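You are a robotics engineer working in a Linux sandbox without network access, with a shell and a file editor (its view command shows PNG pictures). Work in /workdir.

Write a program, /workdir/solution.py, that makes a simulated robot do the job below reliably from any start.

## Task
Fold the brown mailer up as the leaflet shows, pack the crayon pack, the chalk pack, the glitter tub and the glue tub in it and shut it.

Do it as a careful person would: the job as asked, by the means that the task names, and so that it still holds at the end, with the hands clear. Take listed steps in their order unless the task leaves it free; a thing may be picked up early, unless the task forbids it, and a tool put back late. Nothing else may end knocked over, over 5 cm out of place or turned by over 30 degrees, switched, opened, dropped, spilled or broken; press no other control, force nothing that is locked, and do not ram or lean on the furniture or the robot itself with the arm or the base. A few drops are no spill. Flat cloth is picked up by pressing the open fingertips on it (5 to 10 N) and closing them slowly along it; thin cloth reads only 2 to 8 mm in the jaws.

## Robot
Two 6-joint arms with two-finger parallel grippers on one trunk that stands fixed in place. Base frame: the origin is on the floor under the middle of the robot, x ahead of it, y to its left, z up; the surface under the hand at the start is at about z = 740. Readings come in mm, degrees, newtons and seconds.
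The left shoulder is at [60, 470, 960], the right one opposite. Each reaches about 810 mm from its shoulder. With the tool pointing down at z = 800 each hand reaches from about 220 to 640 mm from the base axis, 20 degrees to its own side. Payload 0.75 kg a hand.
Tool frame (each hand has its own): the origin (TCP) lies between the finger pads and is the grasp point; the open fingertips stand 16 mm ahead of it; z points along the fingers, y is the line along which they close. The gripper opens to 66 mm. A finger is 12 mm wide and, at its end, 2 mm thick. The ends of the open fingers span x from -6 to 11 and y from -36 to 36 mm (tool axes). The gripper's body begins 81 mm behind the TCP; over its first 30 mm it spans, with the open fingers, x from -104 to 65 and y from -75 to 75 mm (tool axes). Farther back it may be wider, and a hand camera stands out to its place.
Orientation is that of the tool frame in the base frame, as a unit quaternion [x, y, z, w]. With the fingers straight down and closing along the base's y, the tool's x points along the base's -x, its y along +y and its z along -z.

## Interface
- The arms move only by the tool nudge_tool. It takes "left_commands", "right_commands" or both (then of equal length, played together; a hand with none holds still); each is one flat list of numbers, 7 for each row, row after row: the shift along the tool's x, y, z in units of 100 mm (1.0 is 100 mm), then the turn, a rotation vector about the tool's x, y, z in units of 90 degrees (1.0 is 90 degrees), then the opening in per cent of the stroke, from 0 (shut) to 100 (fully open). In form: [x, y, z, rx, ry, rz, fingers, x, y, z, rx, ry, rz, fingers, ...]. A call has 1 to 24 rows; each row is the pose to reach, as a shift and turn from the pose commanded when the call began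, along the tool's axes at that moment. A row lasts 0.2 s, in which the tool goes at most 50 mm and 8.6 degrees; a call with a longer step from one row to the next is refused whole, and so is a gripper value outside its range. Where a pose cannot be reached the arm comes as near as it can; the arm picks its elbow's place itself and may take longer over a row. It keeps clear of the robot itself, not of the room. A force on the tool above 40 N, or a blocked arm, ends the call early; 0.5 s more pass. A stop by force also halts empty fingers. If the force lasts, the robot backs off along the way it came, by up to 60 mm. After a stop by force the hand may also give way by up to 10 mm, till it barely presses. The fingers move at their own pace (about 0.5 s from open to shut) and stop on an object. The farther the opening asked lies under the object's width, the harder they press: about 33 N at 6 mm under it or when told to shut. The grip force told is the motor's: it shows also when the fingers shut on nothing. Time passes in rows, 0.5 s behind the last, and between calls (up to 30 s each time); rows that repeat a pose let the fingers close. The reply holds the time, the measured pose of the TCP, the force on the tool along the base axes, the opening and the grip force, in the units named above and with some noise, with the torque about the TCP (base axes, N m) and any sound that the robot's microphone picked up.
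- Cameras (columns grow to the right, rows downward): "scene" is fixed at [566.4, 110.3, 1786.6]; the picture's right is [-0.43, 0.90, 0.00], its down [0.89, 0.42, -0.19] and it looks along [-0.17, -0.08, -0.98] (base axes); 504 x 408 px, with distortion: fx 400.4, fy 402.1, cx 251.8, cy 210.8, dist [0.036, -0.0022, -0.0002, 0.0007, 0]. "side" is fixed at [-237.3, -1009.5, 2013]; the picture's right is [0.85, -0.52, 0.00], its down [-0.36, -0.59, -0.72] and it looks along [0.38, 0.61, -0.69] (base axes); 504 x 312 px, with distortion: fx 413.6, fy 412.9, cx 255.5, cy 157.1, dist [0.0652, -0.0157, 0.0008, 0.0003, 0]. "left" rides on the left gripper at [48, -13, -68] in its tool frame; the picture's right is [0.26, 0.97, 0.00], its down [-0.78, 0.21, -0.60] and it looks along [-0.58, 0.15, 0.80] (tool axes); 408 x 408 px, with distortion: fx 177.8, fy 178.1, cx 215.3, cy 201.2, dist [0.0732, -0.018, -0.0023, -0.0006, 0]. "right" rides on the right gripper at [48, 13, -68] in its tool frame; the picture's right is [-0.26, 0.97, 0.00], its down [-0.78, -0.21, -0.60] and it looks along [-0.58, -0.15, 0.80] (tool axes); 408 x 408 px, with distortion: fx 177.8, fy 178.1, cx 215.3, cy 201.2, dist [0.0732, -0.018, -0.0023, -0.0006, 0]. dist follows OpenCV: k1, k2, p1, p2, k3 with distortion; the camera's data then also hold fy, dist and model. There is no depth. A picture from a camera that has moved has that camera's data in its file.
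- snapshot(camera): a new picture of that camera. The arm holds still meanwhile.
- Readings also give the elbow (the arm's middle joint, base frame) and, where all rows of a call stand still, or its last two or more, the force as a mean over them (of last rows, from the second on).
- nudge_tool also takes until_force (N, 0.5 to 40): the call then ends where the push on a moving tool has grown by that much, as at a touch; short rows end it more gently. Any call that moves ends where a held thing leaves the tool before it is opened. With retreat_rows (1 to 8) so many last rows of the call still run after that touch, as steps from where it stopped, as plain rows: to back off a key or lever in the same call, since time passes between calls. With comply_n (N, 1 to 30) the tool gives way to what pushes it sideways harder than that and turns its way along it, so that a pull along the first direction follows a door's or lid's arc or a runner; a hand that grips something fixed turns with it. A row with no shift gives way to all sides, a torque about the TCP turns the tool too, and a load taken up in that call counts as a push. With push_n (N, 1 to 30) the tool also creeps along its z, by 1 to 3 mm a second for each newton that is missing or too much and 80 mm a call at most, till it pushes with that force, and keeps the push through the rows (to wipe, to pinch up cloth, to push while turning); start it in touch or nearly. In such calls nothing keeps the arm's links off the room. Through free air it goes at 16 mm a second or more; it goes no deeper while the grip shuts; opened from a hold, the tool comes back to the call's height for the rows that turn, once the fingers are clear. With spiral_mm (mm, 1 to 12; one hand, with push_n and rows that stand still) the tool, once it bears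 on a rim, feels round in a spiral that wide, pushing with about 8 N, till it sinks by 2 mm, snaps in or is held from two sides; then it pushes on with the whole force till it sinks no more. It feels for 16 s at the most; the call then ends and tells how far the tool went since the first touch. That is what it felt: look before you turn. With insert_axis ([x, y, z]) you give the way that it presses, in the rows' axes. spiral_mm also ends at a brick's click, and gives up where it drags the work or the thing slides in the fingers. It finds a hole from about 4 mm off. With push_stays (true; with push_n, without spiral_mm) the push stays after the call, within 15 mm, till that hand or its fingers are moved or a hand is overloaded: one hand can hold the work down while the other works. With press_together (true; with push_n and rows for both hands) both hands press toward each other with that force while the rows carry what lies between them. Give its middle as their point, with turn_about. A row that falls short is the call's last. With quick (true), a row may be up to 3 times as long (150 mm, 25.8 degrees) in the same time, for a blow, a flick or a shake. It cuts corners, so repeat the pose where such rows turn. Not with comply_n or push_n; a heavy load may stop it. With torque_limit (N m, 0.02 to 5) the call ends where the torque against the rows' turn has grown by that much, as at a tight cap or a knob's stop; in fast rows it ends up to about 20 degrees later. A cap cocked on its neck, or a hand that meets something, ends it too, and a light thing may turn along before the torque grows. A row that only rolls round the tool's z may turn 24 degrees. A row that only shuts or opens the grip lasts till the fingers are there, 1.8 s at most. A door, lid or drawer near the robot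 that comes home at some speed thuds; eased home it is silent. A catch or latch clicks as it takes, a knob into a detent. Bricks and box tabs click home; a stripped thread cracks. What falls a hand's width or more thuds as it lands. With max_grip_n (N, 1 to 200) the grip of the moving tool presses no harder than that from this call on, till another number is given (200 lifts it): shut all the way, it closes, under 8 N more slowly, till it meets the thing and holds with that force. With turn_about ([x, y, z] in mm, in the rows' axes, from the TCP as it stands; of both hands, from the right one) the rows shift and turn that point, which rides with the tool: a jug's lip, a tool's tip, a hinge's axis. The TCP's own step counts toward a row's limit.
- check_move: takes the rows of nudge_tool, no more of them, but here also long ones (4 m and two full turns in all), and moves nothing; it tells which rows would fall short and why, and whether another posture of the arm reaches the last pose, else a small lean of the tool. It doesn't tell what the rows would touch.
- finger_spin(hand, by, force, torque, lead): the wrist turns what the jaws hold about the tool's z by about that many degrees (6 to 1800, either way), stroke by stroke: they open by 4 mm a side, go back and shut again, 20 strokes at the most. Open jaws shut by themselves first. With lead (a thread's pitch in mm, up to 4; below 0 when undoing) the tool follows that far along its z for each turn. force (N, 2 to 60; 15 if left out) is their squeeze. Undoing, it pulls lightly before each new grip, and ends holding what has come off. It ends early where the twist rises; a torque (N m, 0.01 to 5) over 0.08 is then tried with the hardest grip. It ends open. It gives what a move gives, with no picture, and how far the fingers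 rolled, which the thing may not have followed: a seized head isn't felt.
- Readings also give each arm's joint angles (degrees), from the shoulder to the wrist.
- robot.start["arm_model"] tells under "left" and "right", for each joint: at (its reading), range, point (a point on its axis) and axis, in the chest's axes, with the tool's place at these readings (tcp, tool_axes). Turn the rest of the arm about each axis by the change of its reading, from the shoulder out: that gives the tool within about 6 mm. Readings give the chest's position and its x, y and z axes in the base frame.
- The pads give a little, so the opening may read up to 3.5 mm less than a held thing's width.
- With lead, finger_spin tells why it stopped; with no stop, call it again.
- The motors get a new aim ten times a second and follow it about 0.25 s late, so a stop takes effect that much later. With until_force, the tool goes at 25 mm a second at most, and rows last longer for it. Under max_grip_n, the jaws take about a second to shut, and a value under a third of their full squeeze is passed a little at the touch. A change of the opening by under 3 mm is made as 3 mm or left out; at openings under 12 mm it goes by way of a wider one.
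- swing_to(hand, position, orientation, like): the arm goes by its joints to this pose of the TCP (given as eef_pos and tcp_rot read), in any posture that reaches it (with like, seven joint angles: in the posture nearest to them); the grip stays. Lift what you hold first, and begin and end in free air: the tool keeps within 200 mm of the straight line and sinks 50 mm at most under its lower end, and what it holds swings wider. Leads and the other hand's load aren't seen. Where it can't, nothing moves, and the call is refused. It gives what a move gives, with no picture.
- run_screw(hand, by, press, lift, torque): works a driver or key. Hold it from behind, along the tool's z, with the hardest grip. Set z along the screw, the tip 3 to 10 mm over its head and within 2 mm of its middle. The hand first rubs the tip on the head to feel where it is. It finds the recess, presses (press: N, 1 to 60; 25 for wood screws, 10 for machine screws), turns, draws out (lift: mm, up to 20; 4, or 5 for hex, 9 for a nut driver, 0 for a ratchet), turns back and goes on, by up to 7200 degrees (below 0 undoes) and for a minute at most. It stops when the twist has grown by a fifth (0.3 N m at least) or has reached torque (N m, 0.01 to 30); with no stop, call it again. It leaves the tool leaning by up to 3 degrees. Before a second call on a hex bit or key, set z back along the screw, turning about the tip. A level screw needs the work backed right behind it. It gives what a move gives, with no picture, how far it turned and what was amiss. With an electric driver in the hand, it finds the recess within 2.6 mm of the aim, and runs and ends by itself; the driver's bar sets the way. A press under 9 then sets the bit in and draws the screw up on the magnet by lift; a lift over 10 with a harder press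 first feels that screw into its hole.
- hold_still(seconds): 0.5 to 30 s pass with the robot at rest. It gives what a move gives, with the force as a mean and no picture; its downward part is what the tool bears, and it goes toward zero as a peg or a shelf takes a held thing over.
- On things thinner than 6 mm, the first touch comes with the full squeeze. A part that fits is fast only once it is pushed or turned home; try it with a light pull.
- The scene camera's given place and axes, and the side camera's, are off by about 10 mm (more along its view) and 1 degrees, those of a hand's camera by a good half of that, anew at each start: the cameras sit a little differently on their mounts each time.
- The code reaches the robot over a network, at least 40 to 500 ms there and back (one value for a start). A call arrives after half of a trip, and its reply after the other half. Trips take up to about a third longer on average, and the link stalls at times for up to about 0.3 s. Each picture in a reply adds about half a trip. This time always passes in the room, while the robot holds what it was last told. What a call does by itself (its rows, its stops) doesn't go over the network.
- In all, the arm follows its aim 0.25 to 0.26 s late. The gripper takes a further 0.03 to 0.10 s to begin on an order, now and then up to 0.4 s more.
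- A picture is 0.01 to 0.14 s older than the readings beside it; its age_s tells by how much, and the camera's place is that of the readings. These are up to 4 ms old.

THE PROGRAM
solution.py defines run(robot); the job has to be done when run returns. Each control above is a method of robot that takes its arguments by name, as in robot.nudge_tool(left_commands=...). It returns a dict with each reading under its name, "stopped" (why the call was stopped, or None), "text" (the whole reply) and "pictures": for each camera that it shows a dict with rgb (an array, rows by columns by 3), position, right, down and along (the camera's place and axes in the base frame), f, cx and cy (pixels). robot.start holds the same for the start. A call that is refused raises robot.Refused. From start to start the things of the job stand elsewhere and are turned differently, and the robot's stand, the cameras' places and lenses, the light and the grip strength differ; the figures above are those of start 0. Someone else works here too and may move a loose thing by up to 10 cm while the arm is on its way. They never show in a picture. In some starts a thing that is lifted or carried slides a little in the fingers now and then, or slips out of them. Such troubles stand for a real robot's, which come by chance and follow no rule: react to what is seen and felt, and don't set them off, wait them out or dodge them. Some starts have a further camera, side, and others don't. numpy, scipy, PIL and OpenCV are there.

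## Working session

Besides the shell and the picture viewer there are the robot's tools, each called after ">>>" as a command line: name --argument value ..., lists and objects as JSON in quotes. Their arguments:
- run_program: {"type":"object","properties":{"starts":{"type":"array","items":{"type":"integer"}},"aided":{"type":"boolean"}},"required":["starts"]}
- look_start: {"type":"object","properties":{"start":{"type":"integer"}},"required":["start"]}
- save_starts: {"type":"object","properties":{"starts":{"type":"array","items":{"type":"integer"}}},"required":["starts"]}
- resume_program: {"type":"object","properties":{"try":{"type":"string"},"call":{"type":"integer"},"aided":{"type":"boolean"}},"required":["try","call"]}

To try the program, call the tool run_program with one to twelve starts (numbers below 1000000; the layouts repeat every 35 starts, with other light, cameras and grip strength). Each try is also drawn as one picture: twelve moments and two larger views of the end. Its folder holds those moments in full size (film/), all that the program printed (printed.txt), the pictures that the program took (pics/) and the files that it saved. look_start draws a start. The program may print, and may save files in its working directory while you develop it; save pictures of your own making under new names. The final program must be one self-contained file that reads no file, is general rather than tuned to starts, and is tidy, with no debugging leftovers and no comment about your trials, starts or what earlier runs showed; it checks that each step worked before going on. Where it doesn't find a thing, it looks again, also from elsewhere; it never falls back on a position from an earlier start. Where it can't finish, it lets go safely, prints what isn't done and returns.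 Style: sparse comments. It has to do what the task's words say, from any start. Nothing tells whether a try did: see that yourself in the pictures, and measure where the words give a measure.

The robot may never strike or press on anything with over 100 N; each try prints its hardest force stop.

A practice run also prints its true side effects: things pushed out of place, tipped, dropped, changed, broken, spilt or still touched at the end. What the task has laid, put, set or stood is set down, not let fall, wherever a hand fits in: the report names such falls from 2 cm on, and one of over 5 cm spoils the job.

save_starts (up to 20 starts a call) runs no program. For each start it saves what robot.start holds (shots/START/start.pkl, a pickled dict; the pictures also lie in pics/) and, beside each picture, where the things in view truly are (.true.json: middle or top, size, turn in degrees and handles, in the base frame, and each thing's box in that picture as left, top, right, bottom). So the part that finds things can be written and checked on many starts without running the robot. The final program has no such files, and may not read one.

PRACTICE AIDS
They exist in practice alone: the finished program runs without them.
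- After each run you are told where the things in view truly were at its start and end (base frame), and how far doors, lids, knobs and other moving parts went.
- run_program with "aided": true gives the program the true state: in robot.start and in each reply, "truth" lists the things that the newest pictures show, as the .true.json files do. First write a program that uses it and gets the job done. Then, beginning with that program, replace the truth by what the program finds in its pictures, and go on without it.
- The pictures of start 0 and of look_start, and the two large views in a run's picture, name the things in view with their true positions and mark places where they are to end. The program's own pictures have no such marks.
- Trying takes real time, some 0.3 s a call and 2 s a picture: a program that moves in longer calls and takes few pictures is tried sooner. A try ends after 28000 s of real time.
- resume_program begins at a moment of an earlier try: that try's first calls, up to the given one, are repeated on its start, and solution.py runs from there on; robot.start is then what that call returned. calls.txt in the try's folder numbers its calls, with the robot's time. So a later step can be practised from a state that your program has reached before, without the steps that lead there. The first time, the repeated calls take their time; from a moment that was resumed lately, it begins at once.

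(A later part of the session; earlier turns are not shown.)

```bash
cd /workdir; sed -n 300,560p src/prim.py
```

```text
    job.see(arm)
    need(job.box.angles["tuck"] > 50, "the tuck flap sprang back")


def fold_back(job):
    """Raise the back wall by the tuck flap, with the lid as a lever, and work its crease."""
    def way(m):
        s, back = Section(m, 0, 61.5, (0, 1)), m.angles["back"]
        hand = lambda a, h, force=0: s.hand(s.at(183, a, 36, h, -1.5 * bool(force), 90), h + 3, 0, 0, s.push(force))
        lid = back + m.angles["lid"]
        tuck = max(84, lid + m.angles["tuck"])
        into = [s.hand(s.at(63.1, back, 119.7, lid, r, tuck), tuck + 3, 56) for r in (80, 36)]
        up = [hand(a, np.interp(a, (0, 60, 98), (80, 84, 96))) for a in range(int(lid) + 7, 92, 7)] + [hand(98, 96, 8)]
        over = [hand(a, np.interp(a, (98, 152), (96, 138)), np.interp(a, (98, 120, 150), (8, 5, 3))) for a in range(104, 153, 6)]
        over += (over[-1:] + over[-2:1:-1] + over[3:]) * 4 + over[-1:] * 3
        return into, up, over + [hand(a, np.interp(a, (80, 152), (90, 138))) for a in range(144, 79, -8)]

    arm = job.left
    bring(job, LID_FAR)
    prise(job, ("inner", -1), 11, 42)
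    bring(job, LID_FAR)
    pin(job, 1)
    into, up, over = job.begin(arm, way)
    job.move(arm, into, step=22, hold=2, free=True)
    pinch_card(job, arm)
    job.doubts = {"back": (0, 90), "lid": (-20, 30), "tuck": (-10, 70)}
    job.move(arm, up, step=25, hold=0)
    release(job)
    job.move(arm, over, step=28, hold=0)
    job.expect({"back": 74, "lid": 7, "tuck": 10})
    job.let_go(arm, 45, 30)
    job.see(arm)
    need(job.box.angles["back"] > 60, "the back wall sprang back")


# ---------------------------------------------------------------- flaps that stand free

def crease(m, name):
    """A flap's crease: a point on it, the flap's way out at an angle, and the way along the crease."""
    parent, (u, v), (du, dv), _ = PANELS[name]
    axes = m.frames()[0][NAMES.index(parent)]
    return m.point(parent, u, v), lambda a: axes @ [du * cos(a), dv * cos(a), sin(a)], axes @ [abs(dv), abs(du), 0]


def push_ear(job, name):
    """Reach behind an ear on the right side with shut fingers and push it round its crease."""
    def way(m, flip, swivel):
        s = Section(m, 103.3, 0, (cos(swivel), sin(swivel)), flip)
        origin, out, axis = crease(m, name)
        origin = origin + axis * (86.5 if name[0] == "back ear" else -86.5)
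        hand = lambda a, off=6.5, force=0: s.hand(origin + 38 * out(a) - off * out(a + 90), np.interp(a, (0, 60), (38, 42)),
                                                  0, 0, force * out(a + 90))
        now = max(0, m.angles[name] - 10)
        fold = [hand(a, force=1.5) for a in np.linspace(now, 140, 12)]
        return ([backed(hand(now, 26), 50), hand(now, 26)],
                fold + fold[-1:] * 3 + [hand(a) for a in np.linspace(125, 72, 4)] + [backed(hand(72), 60)])

    into, fold = job.begin(job.left, way, FLIPS, (0, 10, -10, 20, -20, 30, -30))
    job.move(job.left, into[1:] + fold, step=16, hold=0)
    job.expect({name: 70})


def swivel(job, name, along, tilts, r, most):
    """Take a flap by its faces, turn it round its crease and bring it back to where it will rest."""
    rest = 0.6 * (most - 15)

    def way(m, tilt, flip):
        origin, out, axis = crease(m, name)

        def hand(a, width=0):
            axes = tool_axes(-out(a) * cos(tilt) - axis * sin(tilt), out(a + 90) * flip)
            return (*put(fingertip(), origin + along * axis + r * out(a), axes), width)
        now = m.angles[name]
        return ([backed(hand(now, 56), 60), hand(now, 56)],
                [hand(a) for a in np.linspace(now, most, 12)] + [hand(most)] * 2 + [hand(a) for a in np.linspace(most, rest + 6, 6)])

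    into, fold = job.begin(job.left, way, tilts, FLIPS, shape={name: 90})
    job.move(job.left, into[1:], step=20, free=True)
    pinch_card(job, job.left)
    job.doubts = {name: (0, 90)}
    job.move(job.left, fold, step=30, hold=0)
    job.expect({name: rest})
    job.let_go(job.left, 60, 30)


def squeeze(job, name, along, tilts, r, lead=0):
    """Push a flap round its crease with one open finger, then squeeze it against the panel that it hangs on."""
    def way(m, tilt, flip, turn):
        origin, out, axis = crease(m, name)
        now, wide = m.angles[name], min(OPEN, r + 23)
        axes = tool_axes(-out(turn) * cos(tilt) - axis * sin(tilt), out(turn + 90) * flip)

        def hand(a, width, off=2, ahead=0):
            point = origin + along * axis + r * out(a) - off * out(a + 90) + ahead * out(90)
            return (*put(fingertip(flip, width), point, axes), width)
        snug = lambda a: r * sin(a) - 2 * cos(a) + 1.5
        fold = [hand(a, wide, np.interp(a - now, (0, 30), (12, 2)), lead * np.interp(a, (now + 8, now + 22, 110, 120), (0, 1, 1, 0.5)))
                for a in np.linspace(now, 120, 9)]
        close = [hand(a, snug(a) + np.interp(a, (120, 150), (20, 0))) for a in np.linspace(130, 168, 5)]
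        leave = [hand(a, min(wide, snug(a) + 2 + (168 - a) / 3)) for a in np.linspace(153, 75, 5)]
        return ([backed(hand(now, wide, 30), 45), hand(now, wide, 30)] + fold,
                close + [(*close[-1][:2], 0)], leave + [backed(leave[-1], 60)])

    arm = job.left
    fold, close, leave = job.begin(arm, way, tilts, FLIPS, (0, 10, -10), shape={name: 90})
    job.move(arm, fold[1:], step=12, hold=0, max_grip_n=10)
    job.move(arm, close, step=16, hold=5)
    width = arm.width
    job.move(arm, leave, step=16, hold=0, max_grip_n=200)
    need(4 < width < 12, "a flap slipped out of the squeeze")
    job.expect({name: 95})


def fold_wing(job, side, most, tilts):
    name = "wing", side
    if job.box.angles[name] < 45:
        swivel(job, name, 170, tilts, 32, most)
    squeeze(job, name, 178, (0, 15, 30), 30, 6)


def lean_lid(job):
    """Push the lid back till it stays out of the way."""
    def way(m, flip, lean):
        s, now = Section(m, -35, 61.5, (0, 1), flip, lean), m.angles["lid"]
        hand = lambda a, off=4: s.hand(s.at(63, 90, 70, 90 + a, off, 180 + a), np.interp(a, (-72, 10), (100, 150)))
        return [hand(now, 25)], [hand(a) for a in (*np.linspace(now, -72, 9), -72, -72, *np.linspace(-72, -20, 5))]

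    push, job.doubts = job.begin(job.left, way, FLIPS, (0, 20, -20), shape={"lid": -80})[1], {"lid": (-45, 10)}
    job.move(job.left, push, step=20, hold=0)
    job.expect({"lid": -28})


# ---------------------------------------------------------------- the rolled side walls

def raise_side(job, side, offset):
    """From a hold on the inner wall: on to the narrow strip beyond it, round the strip's crease and up with the outer wall."""
    arm = job.left
    prise(job, ("inner", side), 11, 42, -10)
    r = take_flap(job, ("inner", side), offset)
    s = Section(job.box, side * 103.3, offset, (side, 0))
    deep = lambda d: s.hand(s.at(66.4, 22, d, 44), 47, 13)
    turn = lambda a, b: s.hand(s.at(63, a, 3.4, a + b), a + b + 8)
    job.arrive(arm, [s.hand(s.at(69.8, a, r, 44), 47) for a in (0, 8, 15, 22)] + [deep(r + 3), deep(r + 3), deep(0)], step=8)
    job.grip(arm, 0, rows=4)
    job.move(arm, [turn(a, b) for a, b in zip(np.linspace(22, 14, 10), np.linspace(20, 88, 10))]
             + [turn(a, np.interp(a, (14, 85), (88, 45))) for a in np.linspace(14, 85, 11)]
             + [turn(a, 42) for a in np.linspace(77, 45, 5)], step=14, hold=0)
    job.expect({("outer", side): 46, ("top", side): 41, ("inner", side): 13})
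    job.let_go(arm, 75, 30)


def rock_way(m, side, v):
    """Pinch the double wall and rock the hand, which draws the tabs down into their slots."""
    s = Section(m, 99.5 * side, v, (side, 0))
    at = lambda a, opening, down=0: (*s.hand(s.at(24, 90), a, 9)[:2], opening, s.push(down))
    return [at(85, 12)] * 2 + [at(85, 0)] * 6 + [at(92, 0, 6)] * 3 + [at(98, 0, 6)] * 3


def roll_way(m, side, clamp):
    """The fingers across the side wall's corner: one holds the outer wall up, the other turns the inner wall down."""
    s = Section(m, 103.3 * side, -43 if clamp > 3 else -30, (side, 0))
    low = lambda outer: s.at(46, outer, 2, outer - 90)

    def push(outer, tilt, width, force, swung=0):
        p, axes, *rest = s.hand(low(outer), tilt, width, -1, s.push(force / 6, force))
        turn = rot(UP, -25 * side * swung) @ rot(s.way(tilt), 70 * side * swung)
        return (low(outer) + turn @ (p - low(outer)), turn @ axes, *rest)

    def astride(inner):
        deeper = np.interp(inner, (115, 142), (0, 1))
        tip = s.at(63, 90, 6.8, np.interp(inner, (50, 120), (130, 178)), 22 + 33 * deeper, 90 + inner, 1.5, inner)
        across = tip - low(89)
        tilt = np.degrees(np.arctan2(-across @ s.out, across[2])) * (1 - deeper) + 97 * deeper
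        width = min(OPEN, (low(90) - tip) @ s.out / sin(tilt))
        load = s.push(np.interp(inner, (115, 145, 160, 168), (1, 5, 4, 0)), np.interp(inner, (110, 140), (clamp, 1)))
        return s.hand(tip + 16 * deeper * side * np.cross(UP, s.out), tilt, width, 1, load)

    rise = [s.hand(s.at(out, 0, w, 90), 42, 0, -1) for out, w in ((120, 45), (78, 9), (50, 9))]
    rise += [push(a, np.interp(a, (40, 78), (42, 24)), 0, max(0, a - 40) / 24) for a in (30, 42, 54, 66, 78)]
    rise += [push(78, 24, width, 1.6) for width in (20, 40, 64)]
    if clamp > 3:
        # The free finger stands the front wall up; the outer wall, pressed on its edge, then keeps it there.
        turns = np.linspace(0, 1, 9)
        rise += [push(84, 24 + 18 * t, 64, 1.8, t) for t in turns] + [push(86, 42, w, 1.8, 1) for w in (52, 42, 34, 27, 27, 27)]
        rise += [push(89, 42, w, clamp, 1) for w in (26, 26, *range(26, 67, 4))]
        rise += [push(89, 23 + 19 * t * t, OPEN, clamp, t) for t in turns[::-1]]
    else:
        rise += [push(88, 30, 64, clamp)]
    down = [astride(b) for b in (*range(60, 111, 10), *range(115, 151, 5), 156, 162, 162, 168, 168, 168, 173, 173, 173, 177.5)]
    return rise, down[:7], down[7:] + [(*down[-1][:2], 0)] * 4, rock_way(m, side, -27 if clamp > 3 else -14)


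def roll_side(job, side, clamp):
    arm, clicks, hinges = job.left, job.clicks, [(name, side) for name in ("outer", "top", "inner", "front ear", "back ear")]
    *parts, rock = job.begin(arm, lambda m: roll_way(m, side, clamp))
    job.doubts = dict(zip(hinges, ((0, 90), (30, 90), (0, 90))))
    for part in parts:
        job.move(arm, part, step=6, hold=2, max_grip_n=200)
    for _ in range(3):
        if job.clicks < clicks + 2 and 5 < arm.width < 20:
            job.grip(arm, max(12, arm.width + 2), rows=2)
            job.move(arm, rock, step=6, turn=3, hold=2)
    job.let_go(arm, 80, 36)
    job.expect(dict(zip(hinges, (50, 48, 57, 78, 78))))
    need(job.clicks > clicks, "a side wall did not click home")
    job.expect(dict(zip(hinges, (90, 80, 100, 90, 90)), front=88, back=88))
    job.doubts = {}


def press_side(job, side):
    def way(m, flip, lean):
        axes = tool_axes(m.v * sin(lean) - UP * cos(lean), m.v * flip)
        at = lambda w, force=0: (*put(fingertip(), m(97 * side, -30, w), axes), 0, -force * UP)
        return [at(105), at(72)], [at(66)] + [at(66, 18)] * 4 + [at(66)], [at(105)]

    arm = job.left
    above, down, away = job.begin(arm, way, FLIPS, (0, 8))
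    job.arrive(arm, above[1:])
    job.move(arm, down, step=3, hold=0)
    job.move(arm, away, hold=0)
    job.expect({("top", side): 90, ("inner", side): 90, "front": 90, "back": 90})


# ---------------------------------------------------------------- the lid

def shut_way(m, flip, lean, width=38):
    """One fingertip behind the lid and one bending the tuck flap in till it has entered; then both on the lid."""
    s = Section(m, -8, 61.5, (0, 1), flip, lean)
    hand = lambda a, r, h, off=1.5, width=width: s.hand(s.at(63.1, 90, r, 90 + a, off, a), h, width, -1)
    now, rest = m.angles["lid"], m.angles["tuck"]

    def astride(a, off=1.5):
        h, tuck = np.interp(a, (-25, 10, 66), (78, 70, 124)), np.interp(a, (now, 10, 52), (rest, rest + 12, 118))
        r = 119.7 - width * sin(90 + a - h) + (1.5 + (width * cos(90 + a - h) - 1.5) * cos(tuck)) / sin(tuck)
        return hand(a, min(r, 112), h, off)
    home = ((72, 88, 110, 38), (74, 90, 90, 38), (76, 92, 72, 38), (80, 92, 76, 14), (85, 92, 82, 14), (90, 92, 89, 14))
    return ([backed(astride(now, 20), 50), backed(astride(now, 16), 12), astride(now, 8)], [astride(a) for a in np.linspace(now, 71, 14)],
            [hand(a, r, h, 1.5, w) for a, r, h, w in home])


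def shut(job):
    arm = job.left
    bring(job, LEFT_OUT)
    release(job)
    if job.box.angles["lid"] < 72:
        into, down, home = job.begin(arm, shut_way, FLIPS, (0, 15, -15, 30, -30), shape={"lid": 90, "tuck": 90})
        job.arrive(arm, into[1:])
        job.doubts = {"lid": (-30, 90)}
        job.move(arm, down + home, step=8)
    else:
        at = lambda m, w: (*put(fingertip(), m(0, -35, w), tool_axes(-UP, m.v)), 14)
        job.move(arm, job.begin(arm, lambda m: [[at(m, 125)], [at(m, 66)]])[1], step=8)
    job.move(arm, [(*arm.aim, None, -10 * UP)] * 4 + [(*arm.aim, None, NO_LOAD)])
    job.move(arm, [(arm.aim[0] + 70 * UP, arm.aim[1])], step=15)
    job.expect({"lid": 90, "tuck": 90})
    job.go(arm, (job.box(-175, -20, 110), tool_axes(-UP, job.box.v), OPEN))
    job.doubts = {"lid": (20, 90)}
    job.see(arm)
    need(job.box.angles["lid"] > 84, "the lid sprang open")
```

```bash
cd /workdir; cat src/pack.py src/goods.py; cat dry.py ck.py mv.py
```

```text
# ---------------------------------------------------------------- packing

# Where each thing comes down in the mailer and where it is let go, as (u, v). The chalk pack nudges the crayon pack aside.
SLOTS = {"crayon pack": ((-44, 4), (-44, 4)), "chalk pack": ((14, 4), (-5, 4)),
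         "glitter tub": ((47, 26), (47, 26)), "glue tub": ((47, -16), (47, -16))}
GRIP_DEPTH = 12
UPRIGHT, LEANING = (0, 10, -10, 20, -20), (30, -30, 38, -38)


def in_mailer(job, thing):
    return np.all(np.abs(job.box.local(thing.foot)[:2]) < (90, 58))


def standing(job, thing, x, y, yaw):
    """The thing on what lies under a place: the mailer's floor, the tray or the table."""
    there = thing.at(x, y, TABLE, yaw)
    return thing.at(x, y, job.box.z + 3 if in_mailer(job, there) else TABLE + 4 * (job.tray.distance(there.foot) < 0), yaw)


def in_slot(job, name, which, turn=0):
    return GOODS[name].at(*job.box(*SLOTS[name][which], 3), job.box.yaw + turn)


def grasp(thing, tilt, lift=0, width=None, along=0):
    """The hand across a thing's width, leaning along its length."""
    across, length = thing.axes[:, 0], thing.axes[:, 1]
    point = thing.foot + along * length + (thing.height - GRIP_DEPTH + lift) * UP
    return (*put(fingertip(), point, tool_axes(length * sin(tilt) - UP * cos(tilt), across)), width)


def carrying_way(job, start, end, tilt):
    """Low over the table and the other goods, and only higher near the mailer."""
    turn = wrap(end.yaw - start.yaw)
    n = int(max(np.linalg.norm(end.foot - start.foot) / 25, abs(turn) / 7)) + 2
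    places = [start.at(*(start.foot + (end.foot - start.foot) * t), start.yaw + turn * t) for t in np.arange(n + 1) / n]
    near = [in_mailer(job, each) or job.box.distance(each.corners()) < 45 for each in places]
    return [grasp(each, tilt, TABLE + (78 if high else 38) - each.z) for each, high in zip(places, near)]


def grasp_merit(job, arm, thing, tilt):
    poses = [grasp(thing, tilt, lift) for lift in (0, 40, 78)]
    room = min(arm.room(poses), 12)
    if room > 0 and job.box.distance(thing.corners()) < 160:
        body = np.vstack([p + BODY @ axes.T for p, axes, _ in poses])
        room = min(room, job.box.distance(body) - 1, 3 * job.box.distance(hand_points(poses[:1], thing.width + 6)) + 14)
    return room


def plan_transfer(job, arm, thing, goals, tilts=UPRIGHT):
    """The best (start, goal, tilt) for taking a thing to one of the goals, or None."""
    starts = [thing.at(*thing.foot, thing.yaw + turn) for turn in range(0, 360, 30 if thing.round else 180)]
    options = []
    for tilt in tilts:
        merits = [[(grasp_merit(job, arm, each, tilt), each) for each in ends] for ends in (starts, goals)]
        options += [(min(a, b) - abs(tilt) / 10 - abs(wrap(goal.yaw - start.yaw)) / 90, start, goal, tilt)
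                    for (a, start), (b, goal) in product(*merits) if min(a, b) > 2]
    options.sort(key=lambda option: -option[0])
    return next((option[1:] for option in options if arm.room(carrying_way(job, *option[1:])) > 3), None)


def plan_packing(job, name, thing):
    return plan_transfer(job, job.left, thing, [in_slot(job, name, 0, turn) for turn in (0, 180)])


def free_places(job, name, thing):
    """Where a thing can be put down on the table or the tray, those between the arms first."""
    far = lambda place: max(np.linalg.norm(np.subtract(place[:2], arm.shoulder[:2])) for arm in job.arms)
    places = list(product(range(290, 471, 20), range(-100, 441, 20), (90, 0, 135, 45)))
    places += [(*(job.tray.foot + job.tray.axes @ [a, b, 0])[:2], job.tray.yaw) for a in (-40, 40) for b in (-44, 44)]
    for place in sorted(places, key=far):
        there = standing(job, thing, *place)
        rim = [job.tray.distance(corner * [1, 1, 0]) for corner in there.corners()]
        others = [other.distance(there.corners()) for key, other in job.goods.items() if key != name]
        if (min(rim) > 22 or max(rim) < -22) and min(others, default=99) > 25 and not in_mailer(job, there):
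            if job.box.distance(there.corners()) > 35:
                yield there


def plan_relay(job, name, thing):
    """A hand, and its transfer of the thing to a place that serves the left hand better."""
    packable = partial(plan_packing, job, name)
    graspable = lambda there: plan_transfer(job, job.left, there, [there], LEANING)
    for arm, tilts, serves in ((job.right, UPRIGHT, packable), (job.left, LEANING, packable), (job.right, UPRIGHT, graspable)):
        if plan_transfer(job, arm, thing, [thing], tilts):
            for there in free_places(job, name, thing):
                plan = plan_transfer(job, arm, thing, [there, there.at(*there.foot, there.yaw + 180)], tilts)
                if plan and serves(there):
                    return arm, plan
    raise Failed(f"the {name} cannot be brought into the left hand's reach")


def seek(job, name):
    """Look for the goods from above; for the wanted one farther off and with the hands' cameras if need be."""
    job.aside(job.left)
    job.park(job.right)
    view, keys = job.see(), list(GOODS)
    job.goods.update({key: in_slot(job, key, 1) for key in keys[:keys.index(name)]})
    for key in keys[keys.index(name):]:
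        known, kind = job.goods.pop(key, None), GOODS[key]
        for near, reach in ((known, 30), (known or kind.at(*job.tray.foot, 0), 150), (kind.at(400, 0, TABLE, 0), 450)):
            found = near and find_good(view, key, near, reach)
            if found:
                job.goods[key] = standing(job, found, found.x, found.y, found.yaw)
                break
    for arm, (x, y), reach in ((job.left, job.box(0, 0)[:2], 85), (job.right, (400, -250), 260), (job.right, (340, -30), 260)):
        if name not in job.goods:
            job.go(arm, (np.array([x, y, TABLE + 200]), rot(UP, 45 * arm.sign) @ DOWN, OPEN))
            found = find_good(job.view(arm), name, GOODS[name].at(x, y, TABLE + 2, 0), reach, arm is job.left)
            if found:
                job.goods[name] = standing(job, found, found.x, found.y, found.yaw)
            job.park(arm)
    need(name in job.goods, f"the {name} is not to be seen")


def pick(job, arm, name, start, tilt):
    """Look at a thing from close by and take it. Returns it as taken, or None."""
    inside = in_mailer(job, start)
    width = start.width + 9 if inside else OPEN
    job.go(arm, grasp(start, tilt, 75, width))
    found = find_good(job.view(arm), name, start, 24, inside)
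    if not found or abs(wrap(found.yaw - start.yaw)) > 20 or arm.room([grasp(found, tilt, lift) for lift in (0, 40)]) < 0:
        return None
    job.arrive(arm, [grasp(found, tilt, 22)], 1.5)
    job.move(arm, [grasp(found, tilt)], step=6)
    job.grip(arm, found.width - 8, rows=5, force=12)
    if abs(arm.width - found.width + 1) < 4.5:
        return found
    job.let_go(arm, 70, width)
    return None


def transfer(job, arm, name, start, goal, tilt):
    """Take a thing to its goal. Returns whether it got there."""
    thing = pick(job, arm, name, start, tilt)
    if not thing:
        return False
    holds = lambda: arm.width > thing.width - 6
    way, end, along = carrying_way(job, thing, goal, tilt), goal, 0
    try:
        job.move(arm, way[:1], step=15)
        if holds():
            job.move(arm, way[1:], step=28, turn=7, hold=2, free=True)
        if holds() and in_mailer(job, goal):
            turn, hanging = goal.yaw - job.box.yaw, goal.at(goal.x, goal.y, TABLE + 78, goal.yaw)
            job.goods[name], before = hanging, job.box
            view = job.see(arm)
            found = not thing.round and find_good(view, name, hanging, 20)
            need(job.box.apart(before) < 25, "the mailer has moved")
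            along = (hanging.foot - found.foot) @ goal.axes[:, 1] if found else 0
            goal, end = in_slot(job, name, 0, turn), in_slot(job, name, 1, turn)
            job.arrive(arm, [grasp(goal, tilt, lift, along=along) for lift in (75, 30)], 1.5)
        arrived = holds()
        if arrived:
            job.move(arm, [grasp(each, tilt, lift, along=along) for each, lift in ((goal, 4), (end, 3), (end, -1.5))], step=7, hold=2)
    except Failed:
        if holds():
            job.move(arm, way[::-1] + [grasp(thing, tilt, -1)], step=20, hold=2)
        raise
    p, axes = arm.aim
    job.move(arm, [(p, axes, thing.width + 6)] * 4 + [(p + 85 * UP, axes)], step=15, max_grip_n=200)
    job.goods[name] = end
    return arrived


def packed(job, name, thing):
    return thing and np.linalg.norm(thing.corners()[:, None] - in_slot(job, name, 1).corners(), axis=2).min(1).max() < 14


def pack(job, name):
    release(job)
    for _ in range(5):
        seek(job, name)
        thing = job.goods[name]
        plan = not packed(job, name, thing) and plan_packing(job, name, thing)
        if not plan and in_mailer(job, thing):
            return
        if not plan:
            arm, relay = plan_relay(job, name, thing)
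            arrived = transfer(job, arm, name, *relay)
            job.park(job.right)
            plan = arrived and plan_packing(job, name, job.goods[name])
        if plan and transfer(job, job.left, name, *plan):
            if packed(job, name, find_good(job.view(job.left), name, job.goods[name], 20, True)):
                return
    seek(job, name)
    need(in_mailer(job, job.goods[name]), f"the {name} did not get into the mailer")


# ---------------------------------------------------------------- the tray and the goods

def oblong(width, length):
    return np.array(mirrored([(width / 2, -length / 2), (width / 2, length / 2)]))


class Thing:
    """An upright prism; yaw is the heading of its outline's first axis and z the height of its foot."""

    def __init__(self, outline, height, x, y, yaw, z=TABLE):
        self.outline, self.height, self.x, self.y, self.yaw, self.z = outline, height, x, y, yaw, z
        self.axes, self.foot = rot(UP, yaw), np.array([x, y, z], float)
        self.width, self.round = np.ptp(outline[:, 0]), len(outline) > 4

    def at(self, x, y, z, yaw):
        return Thing(self.outline, self.height, x, y, yaw, z)

    def corners(self, grown=1.0):
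        ring = self.foot + grown * self.outline @ self.axes.T[:2]
        return np.vstack([ring, ring + self.height * UP])

    def distance(self, points):
        local, (corner, _, normal, _) = (np.atleast_2d(points) - self.foot) @ self.axes, panel_sides(self.outline)
        beside = (local[:, :2] @ normal.T - dot(corner, normal)).max(1)
        return np.maximum(beside, local[:, 2] - self.height).min()


def find_tray(view):
    cool = np.clip((view.white[0] - view.warmth - 0.11) / 0.06, -1, 1) * (view.light > 0.3 * view.white[1])
    match = lambda *where: match_flat(view, cool.astype(np.float32), [oblong(180, 220)], TABLE + 12, *where)
    (x, y, yaw), _ = match(range(0, 180, 6), (420, -150), 400)
    place, score = match(np.arange(-4, 5) + yaw, (x, y), 12, 2.0)
    if score < 0.25:
        raise Failed("the tray is not to be seen")
    return Thing(oblong(180, 220), 13, *place)


PACK = Thing(oblong(44, 82), 18, 0, 0, 0)
TUB = Thing(np.array([(19 * cos(a), 19 * sin(a)) for a in range(0, 360, 15)]), 25, 0, 0, 0)
GOODS = {"crayon pack": PACK, "chalk pack": PACK, "glitter tub": TUB, "glue tub": TUB}


def colour_map(view, name, on_card):
    """1 where a view has this thing's colour, -1 where it has another and 0 where it shows the robot's black."""
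    warmth, green, lit = view.warmth - view.white[0], view.green, view.light > 0.3 * view.white[1]
    if name == "crayon pack":
        likeness = np.minimum((warmth - 0.7) / 0.2, (green - 0.24) / 0.08)
    elif name == "chalk pack":
        likeness = np.minimum((-warmth - 0.24) / 0.12, (green - 0.14) / 0.06)
    elif name == "glitter tub":
        likeness = (-green - 0.28) / 0.12
    else:
        around = cv2.medianBlur(np.uint8(np.where(lit | (warmth > 0.25), view.light, view.white[1])), 151 if view.arm else 41)
        around = 0.45 * view.white[1] if on_card else around
        likeness = np.minimum((view.light / (around + 1.0) - 1.07) / 0.04, (0.13 - np.hypot(warmth, green)) / 0.04)
    return np.float32(np.clip(likeness, -1, 1) * (lit | (np.abs(warmth) > 0.3)))


def find_good(view, name, near, reach, on_card=False):
    """The thing as a view shows it within reach of where it is expected, or None."""
    image, (x, y, yaw) = colour_map(view, name, on_card), (near.x, near.y, near.yaw)
    for turns, reach, scale, band in ((range(-90, 90, 10), reach, 2.0, 3), (range(-7, 8), 6, 1.0, 5)):
        (x, y, yaw), score = match_flat(view, image, [near.outline], near.z + near.height, yaw + np.array([0] if near.round else turns),
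                                        np.array([x, y]), reach, scale, band, near.height, 0.1)
    found = near.at(x, y, near.z, yaw)
    rim = np.vstack([found.corners(size)[len(near.outline):] for size in (0.6, 0.7, 0.8)])
    return found if score > (0.52 if near.round else 0.28) and (sample(image, view.project(rim)) > 0).mean() > 0.3 else None
# kinematic dry run: python3 dry.py [layouts]
import sys,pickle,json,glob,time,traceback,os
P="src/core.py src/see.py src/goods.py src/task.py src/prim.py src/pack.py src/main.py".split()
exec(''.join(open(p).read() for p in P if os.path.exists(p)))
np.set_printoptions(precision=0,suppress=True)
def layout(n):
    T={}
    for f in glob.glob(f'shots/{n}/pics/*.true.json'):
        for t in json.load(open(f))['things']: T[t['name']]=t
    return T
class Fake:
    Refused=KeyError
    def __init__(s,n):
        s.start=pickle.load(open('shots/%d/start.pkl'%n,'rb')); s.r={k:v for k,v in s.start.items() if k!='pictures'}; s.rows=0; s.calls=0
        s.arm={k:Arm(k,s.start) for k in ('left','right')}; s.pose={k:a.reading for k,a in s.arm.items()}; s.r.update(stopped=None,text='click'); s.trace=[]
    def nudge_tool(s,**kw):
        s.calls+=1
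        for k in ('left','right'):
            if k+'_commands' in kw:
                rows=np.reshape(kw[k+'_commands'],(-1,7)); s.rows+=len(rows)+2.5; p0,a0=s.pose[k]
                assert len(rows)<=24 and rows[:,6].max()<=100.001 and rows[:,6].min()>=0
                for r in rows:
                    p,a=p0+a0@r[:3]*100,a0@spin(r[3:6]*90)
                s.pose[k]=p,a; q=s.arm[k].inverse(p,a)
                if q is None: q=s.arm[k].inverse(p+5*unit(s.arm[k].shoulder-p),a)
                s.r.update({k+'_eef_pos':p,k+'_tcp_rot':Rotation.from_matrix(a).as_quat(),k+'_joint angles':[*q[:2],0,*q[2:]],k+'_grip_width':(r[6]*.66+7 if round(r[6]*.66) in (30,36) else max(r[6]*.66,2)) if abs(r[6]*.66-20)>.01 else 38,k+'_wrist_force':[0,0,12]})
        return s.r
    def swing_to(s,**kw): return s.r
TRACE=[]
_cmd=Arm.commands
def cmd(a,rows):
    TRACE.extend((a.name,*r[:3]) for r in rows); return _cmd(a,rows)
Arm.commands=cmd
need=lambda *a:None
Arm.learn_lag=lambda *a:None
LOOKS=[0]
def see(job,arm=None): LOOKS[0]+=1+bool(arm)
Job.view=lambda job,arm=None:None
REAL={}
def find_good(view,name,near,reach,*a): return near if reach<25 else REAL[name]
_tr=transfer
def transfer(job,arm,name,start,goal,tilt):
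    INFO.append('%s%s(%.0f %.0f %.0f t%d)'%(name[:3],arm.name[0],goal.x,goal.y,wrap(goal.yaw),tilt) if not in_mailer(job,goal) else '%s t%d'%(name[:3],tilt)); r=_tr(job,arm,name,start,goal,tilt); REAL[name]=job.goods[name]; return r
INFO=[]
Job.see=see
_merit=Job.merit; BEST=[]
def merit(job,*a):
    m=_merit(job,*a); BEST.append(m); return m
Job.merit=merit
_begin=Job.begin; LOW=[]
def begin(job,arm,way,*c,**k):
    BEST.clear(); out=_begin(job,arm,way,*c,**k); m=_merit(job,arm,out,k.get('shape',{}))
    if m<THR: LOW.append('%s:%.0f'%(sys._getframe(1).f_code.co_name,m))
    return out
Job.begin=begin
THR=1; FIRST=1
def dry(n,verbose=False):
    T=layout(n); robot=Fake(n); job=Job(robot); LOOKS[0]=0; LOW.clear(); TRACE.clear(); job.T=T
    for a in job.arms: a.lag[:]=0; job.park(a,CLEAR)
    m=T['brown mailer']; job.box=Mailer(*m['centre'][:2],m['yaw'])
    t=T.get('goods tray')
    if t: job.tray=Thing(oblong(180,220),13,*t['centre'][:2],t['yaw'])
    else:
        it=[T[k] for k in T if 'pack' in k or 'tub' in k]; job.tray=find_tray(View(robot.start['pictures']['scene']))
    goods=[Thing(oblong(*t['size'][:2]),t['size'][2],*t['centre'][:2],t['yaw'],744) for k,t in T.items() if 'pack' in k or 'tub' in k]
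    out=[]; INFO.clear(); REAL.update({k:GOODS[k].at(*T[k]['centre'][:2],744,T[k]['yaw']) for k in GOODS})
    if 'setup' in globals(): setup(job)
    for name,step in STEPS[FIRST:]:
        r0=robot.rows; k0=len(TRACE); t0=time.time()
        try: step(job)
        except Failed as e: out.append('FAIL %s: %s %s'%(name,e,[f.name for f in traceback.extract_tb(sys.exc_info()[2])][1:])); break
        tr=TRACE[k0:]
        if tr and not job.goods:
            pts=np.vstack([hand_points([(p,a)],w) for k,p,a,w in tr if p[2]<850] or [np.zeros((1,3))])
            g=min(t.distance(pts) for t in goods+[job.tray])
            if g<8: out.append('%s y%.0f: goods %.0f'%(name[-14:],job.box.y,g))
        if verbose: print('%-30s %4.0fs cpu %.1f'%(name,(robot.rows-r0)*.2,time.time()-t0),'box %.0f %.0f %.0f'%(job.box.x,job.box.y,job.box.yaw))
    print(n,'t %.0f calls %d looks %d'%(robot.rows*.2,robot.calls,LOOKS[0]),LOW,out,*INFO)
    return job
if 'pack' in sys.argv:
    sys.argv.remove('pack'); FIRST=-5
    def setup(job):
        a=dict.fromkeys(NAMES,90.); a.update({'floor':0,'lid':-27,'tuck':70,('wing',1):95,('wing',-1):95}); job.box=job.kept_clear(Mailer(*LEFT_OUT,a))
if __name__=='__main__':
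    ns=list(map(int,sys.argv[1:])) or range(35)
    for n in ns: dry(n,len(ns)==1)
import pickle,glob,sys
exec(''.join(open('src/%s.py'%p).read() for p in 'core see goods task prim pack main'.split()))
np.set_printoptions(precision=0,suppress=True,linewidth=170)
def thaw(x):
    if isinstance(x, tuple) and len(x) == 2 and isinstance(x[0], str) and x[0][0] == '@':
        o = object.__new__(globals()[x[0][1:]]); vars(o).update(x[1]); return o
    if isinstance(x, dict): return {k: thaw(v) for k, v in x.items()}
    return x
def load(run,tag=None):
    sts=[pickle.load(open(f,'rb')) for f in sorted(glob.glob(f'runs/{run}/ck_*.pkl'))]
    st=[s for s in sts if tag in (None,s['tag'])][-1]
    job=object.__new__(Job); vars(job).update({k:thaw(v) for k,v in st['job'].items()}); job.arms=[]
    for d in st['arms']:
        a=object.__new__(Arm); vars(a).update(d); job.arms.append(a)
    job.left,job.right=job.arms; return job
# mv.py run lo hi [abs] : moves of a run
exec(open('ck.py').read())
np.set_printoptions(precision=1)
for m in pickle.load(open('runs/%s/moves.pkl'%sys.argv[1],'rb')):
    if int(sys.argv[2])<=m['n']<=int(sys.argv[3]):
        b=thaw(m['box']); p,a=m['pose']
        if b is None: continue
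        if len(sys.argv)>4: b=Mailer(0,0,0)
        print(m['n'],m['who'][:10],m['arm'][0],'tip',b.local(p+a@fingertip()),'err',(p-m['aim'][0])@b.axes,'f',(m['f']@b.axes).round(),'ld',(m['load']@b.axes).round(),'w %.1f/%.0f sq %.0f'%(m['width'],m['opening'],m['squeeze']),*(['z',(a[:,2]*100).round(),'y',(a[:,1]*100).round()] if len(sys.argv)>4 else []))
```

```bash
cd /workdir; for s in 33 8 3 20 5 14 17 26; do echo "== $s"; awk '/CKPT packing the glue/{f=1} f' runs/094_start$s/log.txt | head -8 | cut -c1-170; done; sed -n 1,140p src/see.py; ls runs/094_start33 | grep -v ck_; ls runs/094_start33/film
```

```text
== 33
CKPT packing the glue tub | call 648 t 1393 real 2024
651 take_front (384 261 -73) d -1 -1 0.2 z-0.2  | 1.00 1.00
657 bring (387 201 -87) d 0 -3 0.1 z-0.6  | 0.96 0.98
660 shut (387 201 -87) d -4 -4 -0.3 z0.6  | 0.99 0.95
671 shut (391 212 -93) d -3 -1 -0.2 z-1.0 l=51 tf=70+20  | 0.86 0.96
ORACLE {'tf': '90/71'} 3
673 shut (391 212 -93) d -3 -1 0.0 z-1.1 tf=70-3  | 1.00 0.99
FAILED 673 shutting the lid : the lid sprang open ['shut', 'need']
== 8
CKPT packing the glue tub | call 563 t 1229 real 1830
567 shut (389 203 -88) d 2 10 0.2 z1.0  | 0.99 0.99
  STOP 573 stopped in row 21 (left hand): the force on the tool passed its limit at 45 N (the readings are from after the
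FAILED 574 shutting the lid : the left hand was stopped ['shut', 'logged_move', 'move']
581 T  (397 203 -87) d -6 10 -0.8 z1.0 
582 run (397 203 -87) d 1 6 0.8 z0.0  | 0.94
585 shut (397 203 -87) d 1 7 0.6 z-0.4 l=36  | 1.00 0.99
596 shut (416 209 -89) d -14 6 -7.9 z4.4 l=52 tf=63+27  | 0.91 0.88
== 3
CKPT packing the glue tub | call 507 t 1089 real 1521
511 shut (395 198 -90) d 3 1 0.4 z-0.1  | 1.00 0.99
522 shut (397 199 -89) d -1 0 0.2 z-1.6 bw=91 l=91-4 tf=89  | 1.00 0.99
CKPT shutting the lid | call 523 t 1119 real 1572
== 20
CKPT packing the glue tub | call 527 t 1136 real 1608
531 shut (387 206 -90) d 10 1 0.4 z1.3  | 1.00 1.00
542 shut (387 207 -88) d 5 1 -0.0 z-0.7 bw=91 l=91-4 tf=89  | 1.00 0.99
CKPT shutting the lid | call 543 t 1166 real 1665
== 5
CKPT packing the glue tub | call 530 t 1116 real 1594
534 shut (394 204 -89) d 3 2 0.4 z1.7  | 1.00 1.00
545 shut (403 205 -89) d -2 2 1.3 z-0.3 l=91-4 tf=89  | 1.00 0.99
CKPT shutting the lid | call 546 t 1146 real 1651
== 14
CKPT packing the glue tub | call 625 t 1407 real 1994
628 take_front (389 289 -76) d -4 2 -0.3 z0.9  | 1.00 1.00
634 bring (392 198 -87) d -5 2 0.4 z1.1  | 0.94 0.99
637 shut (392 198 -87) d 2 2 0.4 z3.1  | 0.99 0.96
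647 shut (399 198 -86) d -6 -1 -0.2 z-0.1 l=91-4 tf=88  | 0.99 0.99
CKPT shutting the lid | call 648 t 1451 real 2063
== 17
CKPT packing the glue tub | call 623 t 1426 real 2157
627 shut (396 205 -88) d 1 -1 -0.1 z3.3  | 1.00 1.00
638 shut (400 206 -89) d -5 -7 -0.4 z-1.4 l=91-4 tf=89  | 1.00 0.99
CKPT shutting the lid | call 639 t 1461 real 2204
== 26
CKPT packing the glue tub | call 504 t 1265 real 1887
508 shut (389 201 -89) d 4 -3 -0.1 z0.6  | 1.00 1.00
519 shut (391 201 -89) d -1 -3 -0.0 z-1.0 bw=91 l=91-4 tf=89  | 1.00 0.99
CKPT shutting the lid | call 520 t 1302 real 1944


# ---------------------------------------------------------------- the mailer's shape

def mirrored(half):
    return half + [(-u, v) for u, v in half[::-1]]


def cut_panels():
    """name: (parent, a point on the crease, the flat panel's way out from it, convex outline)"""
    tuck = [(86.3, 244.3), (86.3, 279), (81, 292.5), (67, 298.7)]
    panels = {
        "floor": (None, (0, 61.5), (0, -1), mirrored([(103.3, -62.5), (103.3, 62.5)])),
        "front": ("floor", (0, -61.5), (0, -1), mirrored([(100, -124), (100, -61.5)])),
        "back": ("floor", (0, 61.5), (0, 1), mirrored([(100, 61.5), (100, 124.6)])),
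        "lid": ("back", (0, 124.6), (0, 1), mirrored([(92, 124.6), (92, 244.3)])),
        "tuck": ("lid", (0, 244.3), (0, 1), mirrored(tuck)),
    }
    ear = [(100, 65), (155.5, 65), (155.5, 106), (131, 119.7), (100, 122)]
    wing = [(92, 126.5), (103, 130), (115, 136.5), (133, 158), (144.3, 178), (144.3, 217.3), (92, 235.3)]
    for s in (1, -1):
        for name, parent, u, outline in (
                ("outer", "floor", 103.3, [(103.3, -62.7), (166.3, -62.7), (166.3, 62.7), (103.3, 62.7)]),
                ("top", ("outer", s), 166.3, [(166.3, -58.5), (173.1, -58.4), (173.1, 58.4), (166.3, 58.5)]),
                ("inner", ("top", s), 173.1, [(173.1, -58.4), (232.3, -55.8), (232.3, 55.8), (173.1, 58.4)]),
                ("front ear", "front", 100, [(a, -b) for a, b in ear[::-1]]),
                ("back ear", "back", 100, ear),
                ("wing", "lid", 92, wing)):
            panels[name, s] = parent, (s * u, 0), (s, 0), [(s * a, b) for a, b in outline[::s]]
    return panels


PANELS = cut_panels()
NAMES = list(PANELS)
HALF_THICK = 1.5


def panel_sides(outline):
    a = np.array(outline, float)
    along = np.roll(a, -1, 0) - a
    length = np.linalg.norm(along, axis=1)
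    along /= length[:, None]
    return a, along, np.column_stack([along[:, 1], -along[:, 0]]), length


SIDES = [panel_sides(PANELS[name][3]) for name in NAMES]


def edge_samples(spacing=6):
    """Rows of panel, u, v, outward u, outward v, and whether the edge is a slot's."""
    rows = []
    for index, (name, sides) in enumerate(zip(NAMES, SIDES)):
        for corner, along, out, length in zip(*sides):
            n = int((length - 3) / spacing)
            for t in (np.arange(n) + 0.5) / max(n, 1) * (length - 3) + 1.5:
                u, v = corner + along * t
                notch = name == "front" and abs(u) < 13 and v < -120
                tab = abs(u) > 232 and 20 < abs(v) < 46
                if not notch and not tab:
                    rows.append((index, u, v, *out, 0))
    rows += [(0, s * u, t * v, s * d, 0, 1) for s in (1, -1) for t in (1, -1)
             for u, d in ((92.7, 1), (97.3, -1)) for v in (24, 30, 36, 42)]
    return np.array(rows)


SAMPLES = edge_samples()
RINGS = [np.vstack([c + np.outer(np.arange(0, n, 20), a) for c, a, _, n in zip(*sides)]) for sides in SIDES]


class Mailer:
    def __init__(self, x, y, yaw, angles=None, z=TABLE):
        self.x, self.y, self.yaw, self.z = x, y, yaw, z
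        self.angles = dict(angles or dict.fromkeys(NAMES, 0.0))
        self.axes = rot(UP, yaw)
        self.u, self.v = self.axes[:, 0], self.axes[:, 1]

    def __call__(self, u, v, w=0.0):
        return np.array([self.x, self.y, self.z]) + self.axes @ [u, v, w]

    def local(self, point):
        return (np.asarray(point) - self(0, 0)) @ self.axes

    def moved(self, dx=0, dy=0, turn=0, dz=0):
        return Mailer(self.x + dx, self.y + dy, self.yaw + turn, self.angles, self.z + dz)

    def bent(self, angles):
        return Mailer(self.x, self.y, self.yaw, {**self.angles, **angles}, self.z)

    def frames(self):
        """For each panel, the turn and shift from the flat blank's (u, v, 0) to the room."""
        out = {None: (self.axes, self(0, 0, HALF_THICK))}
        for name, (parent, (u, v), (du, dv), _) in PANELS.items():
            axes, origin = out[parent]
            fold, pivot = spin(np.array([dv, -du, 0]) * self.angles[name]), np.array([u, v, 0.0])
            out[name] = axes @ fold, origin + axes @ (pivot - fold @ pivot)
        return np.array([out[n][0] for n in NAMES]), np.array([out[n][1] for n in NAMES])

    def point(self, name, u, v, w=0.0):
        axes, origins = self.frames()
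        return origins[NAMES.index(name)] + axes[NAMES.index(name)] @ [u, v, w]

    def rings(self):
        return [origin + ring @ axes.T[:2] for axes, origin, ring in zip(*self.frames(), RINGS)]

    def label(self, eye):
        """The corners of the lid's printed label, if it faces the eye."""
        axes, origin = (part[NAMES.index("lid")] for part in self.frames())
        corners = origin + np.array(mirrored([(74, 138), (74, 231)])) @ axes.T[:2]
        return [corners] if (eye - origin) @ axes[:, 2] < 0 else []

    def apart(self, other):
        """How far the floor's corners lie from the other one's."""
        return max(np.linalg.norm((self(u, v) - other(u, v))[:2]) for u, v in PANELS["floor"][3])

    def distance(self, points):
        """How near the points come to the card."""
        nearest = np.inf
        for axes, origin, (corner, _, normal, _) in zip(*self.frames(), SIDES):
            local = (points - origin) @ axes
            beside = np.maximum((local[:, :2] @ normal.T - (corner * normal).sum(1)).max(1), 0)
            nearest = min(nearest, np.hypot(beside, local[:, 2]).min())
        return nearest - HALF_THICK

    def hits(self, eye, points):
        """How far along each ray (1 at its point) each panel is met; inf where it is missed."""
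        out = []
        for axes, origin, (corner, _, normal, _) in zip(*self.frames(), SIDES):
            start, ray = (eye - origin) @ axes, (points - eye) @ axes
            t = -start[2] / np.where(np.abs(ray[:, 2]) < 1e-6, 1e-6, ray[:, 2])
            spot = start[:2] + t[:, None] * ray[:, :2]
            inside = (spot @ normal.T - (corner * normal).sum(1) < 0.5).all(1)
            out.append(np.where(inside & (t > 0), t, np.inf))
        return np.array(out).T


# ---------------------------------------------------------------- pictures

def sample(image, pixels):
    return map_coordinates(image, [pixels[..., 1], pixels[..., 0]], order=1, mode="nearest")

calls.txt
film
film.png
log.pkl
log.txt
moves.pkl
pics
printed.txt
solution.py
00_0s.png
01_230s.png
02_486s.png
03_719s.png
04_846s.png
05_1036s.png
06_1215s.png
07_1323s.png
08_1412s.png
09_1449s.png
10_1486s.png
11_1496s.png
```

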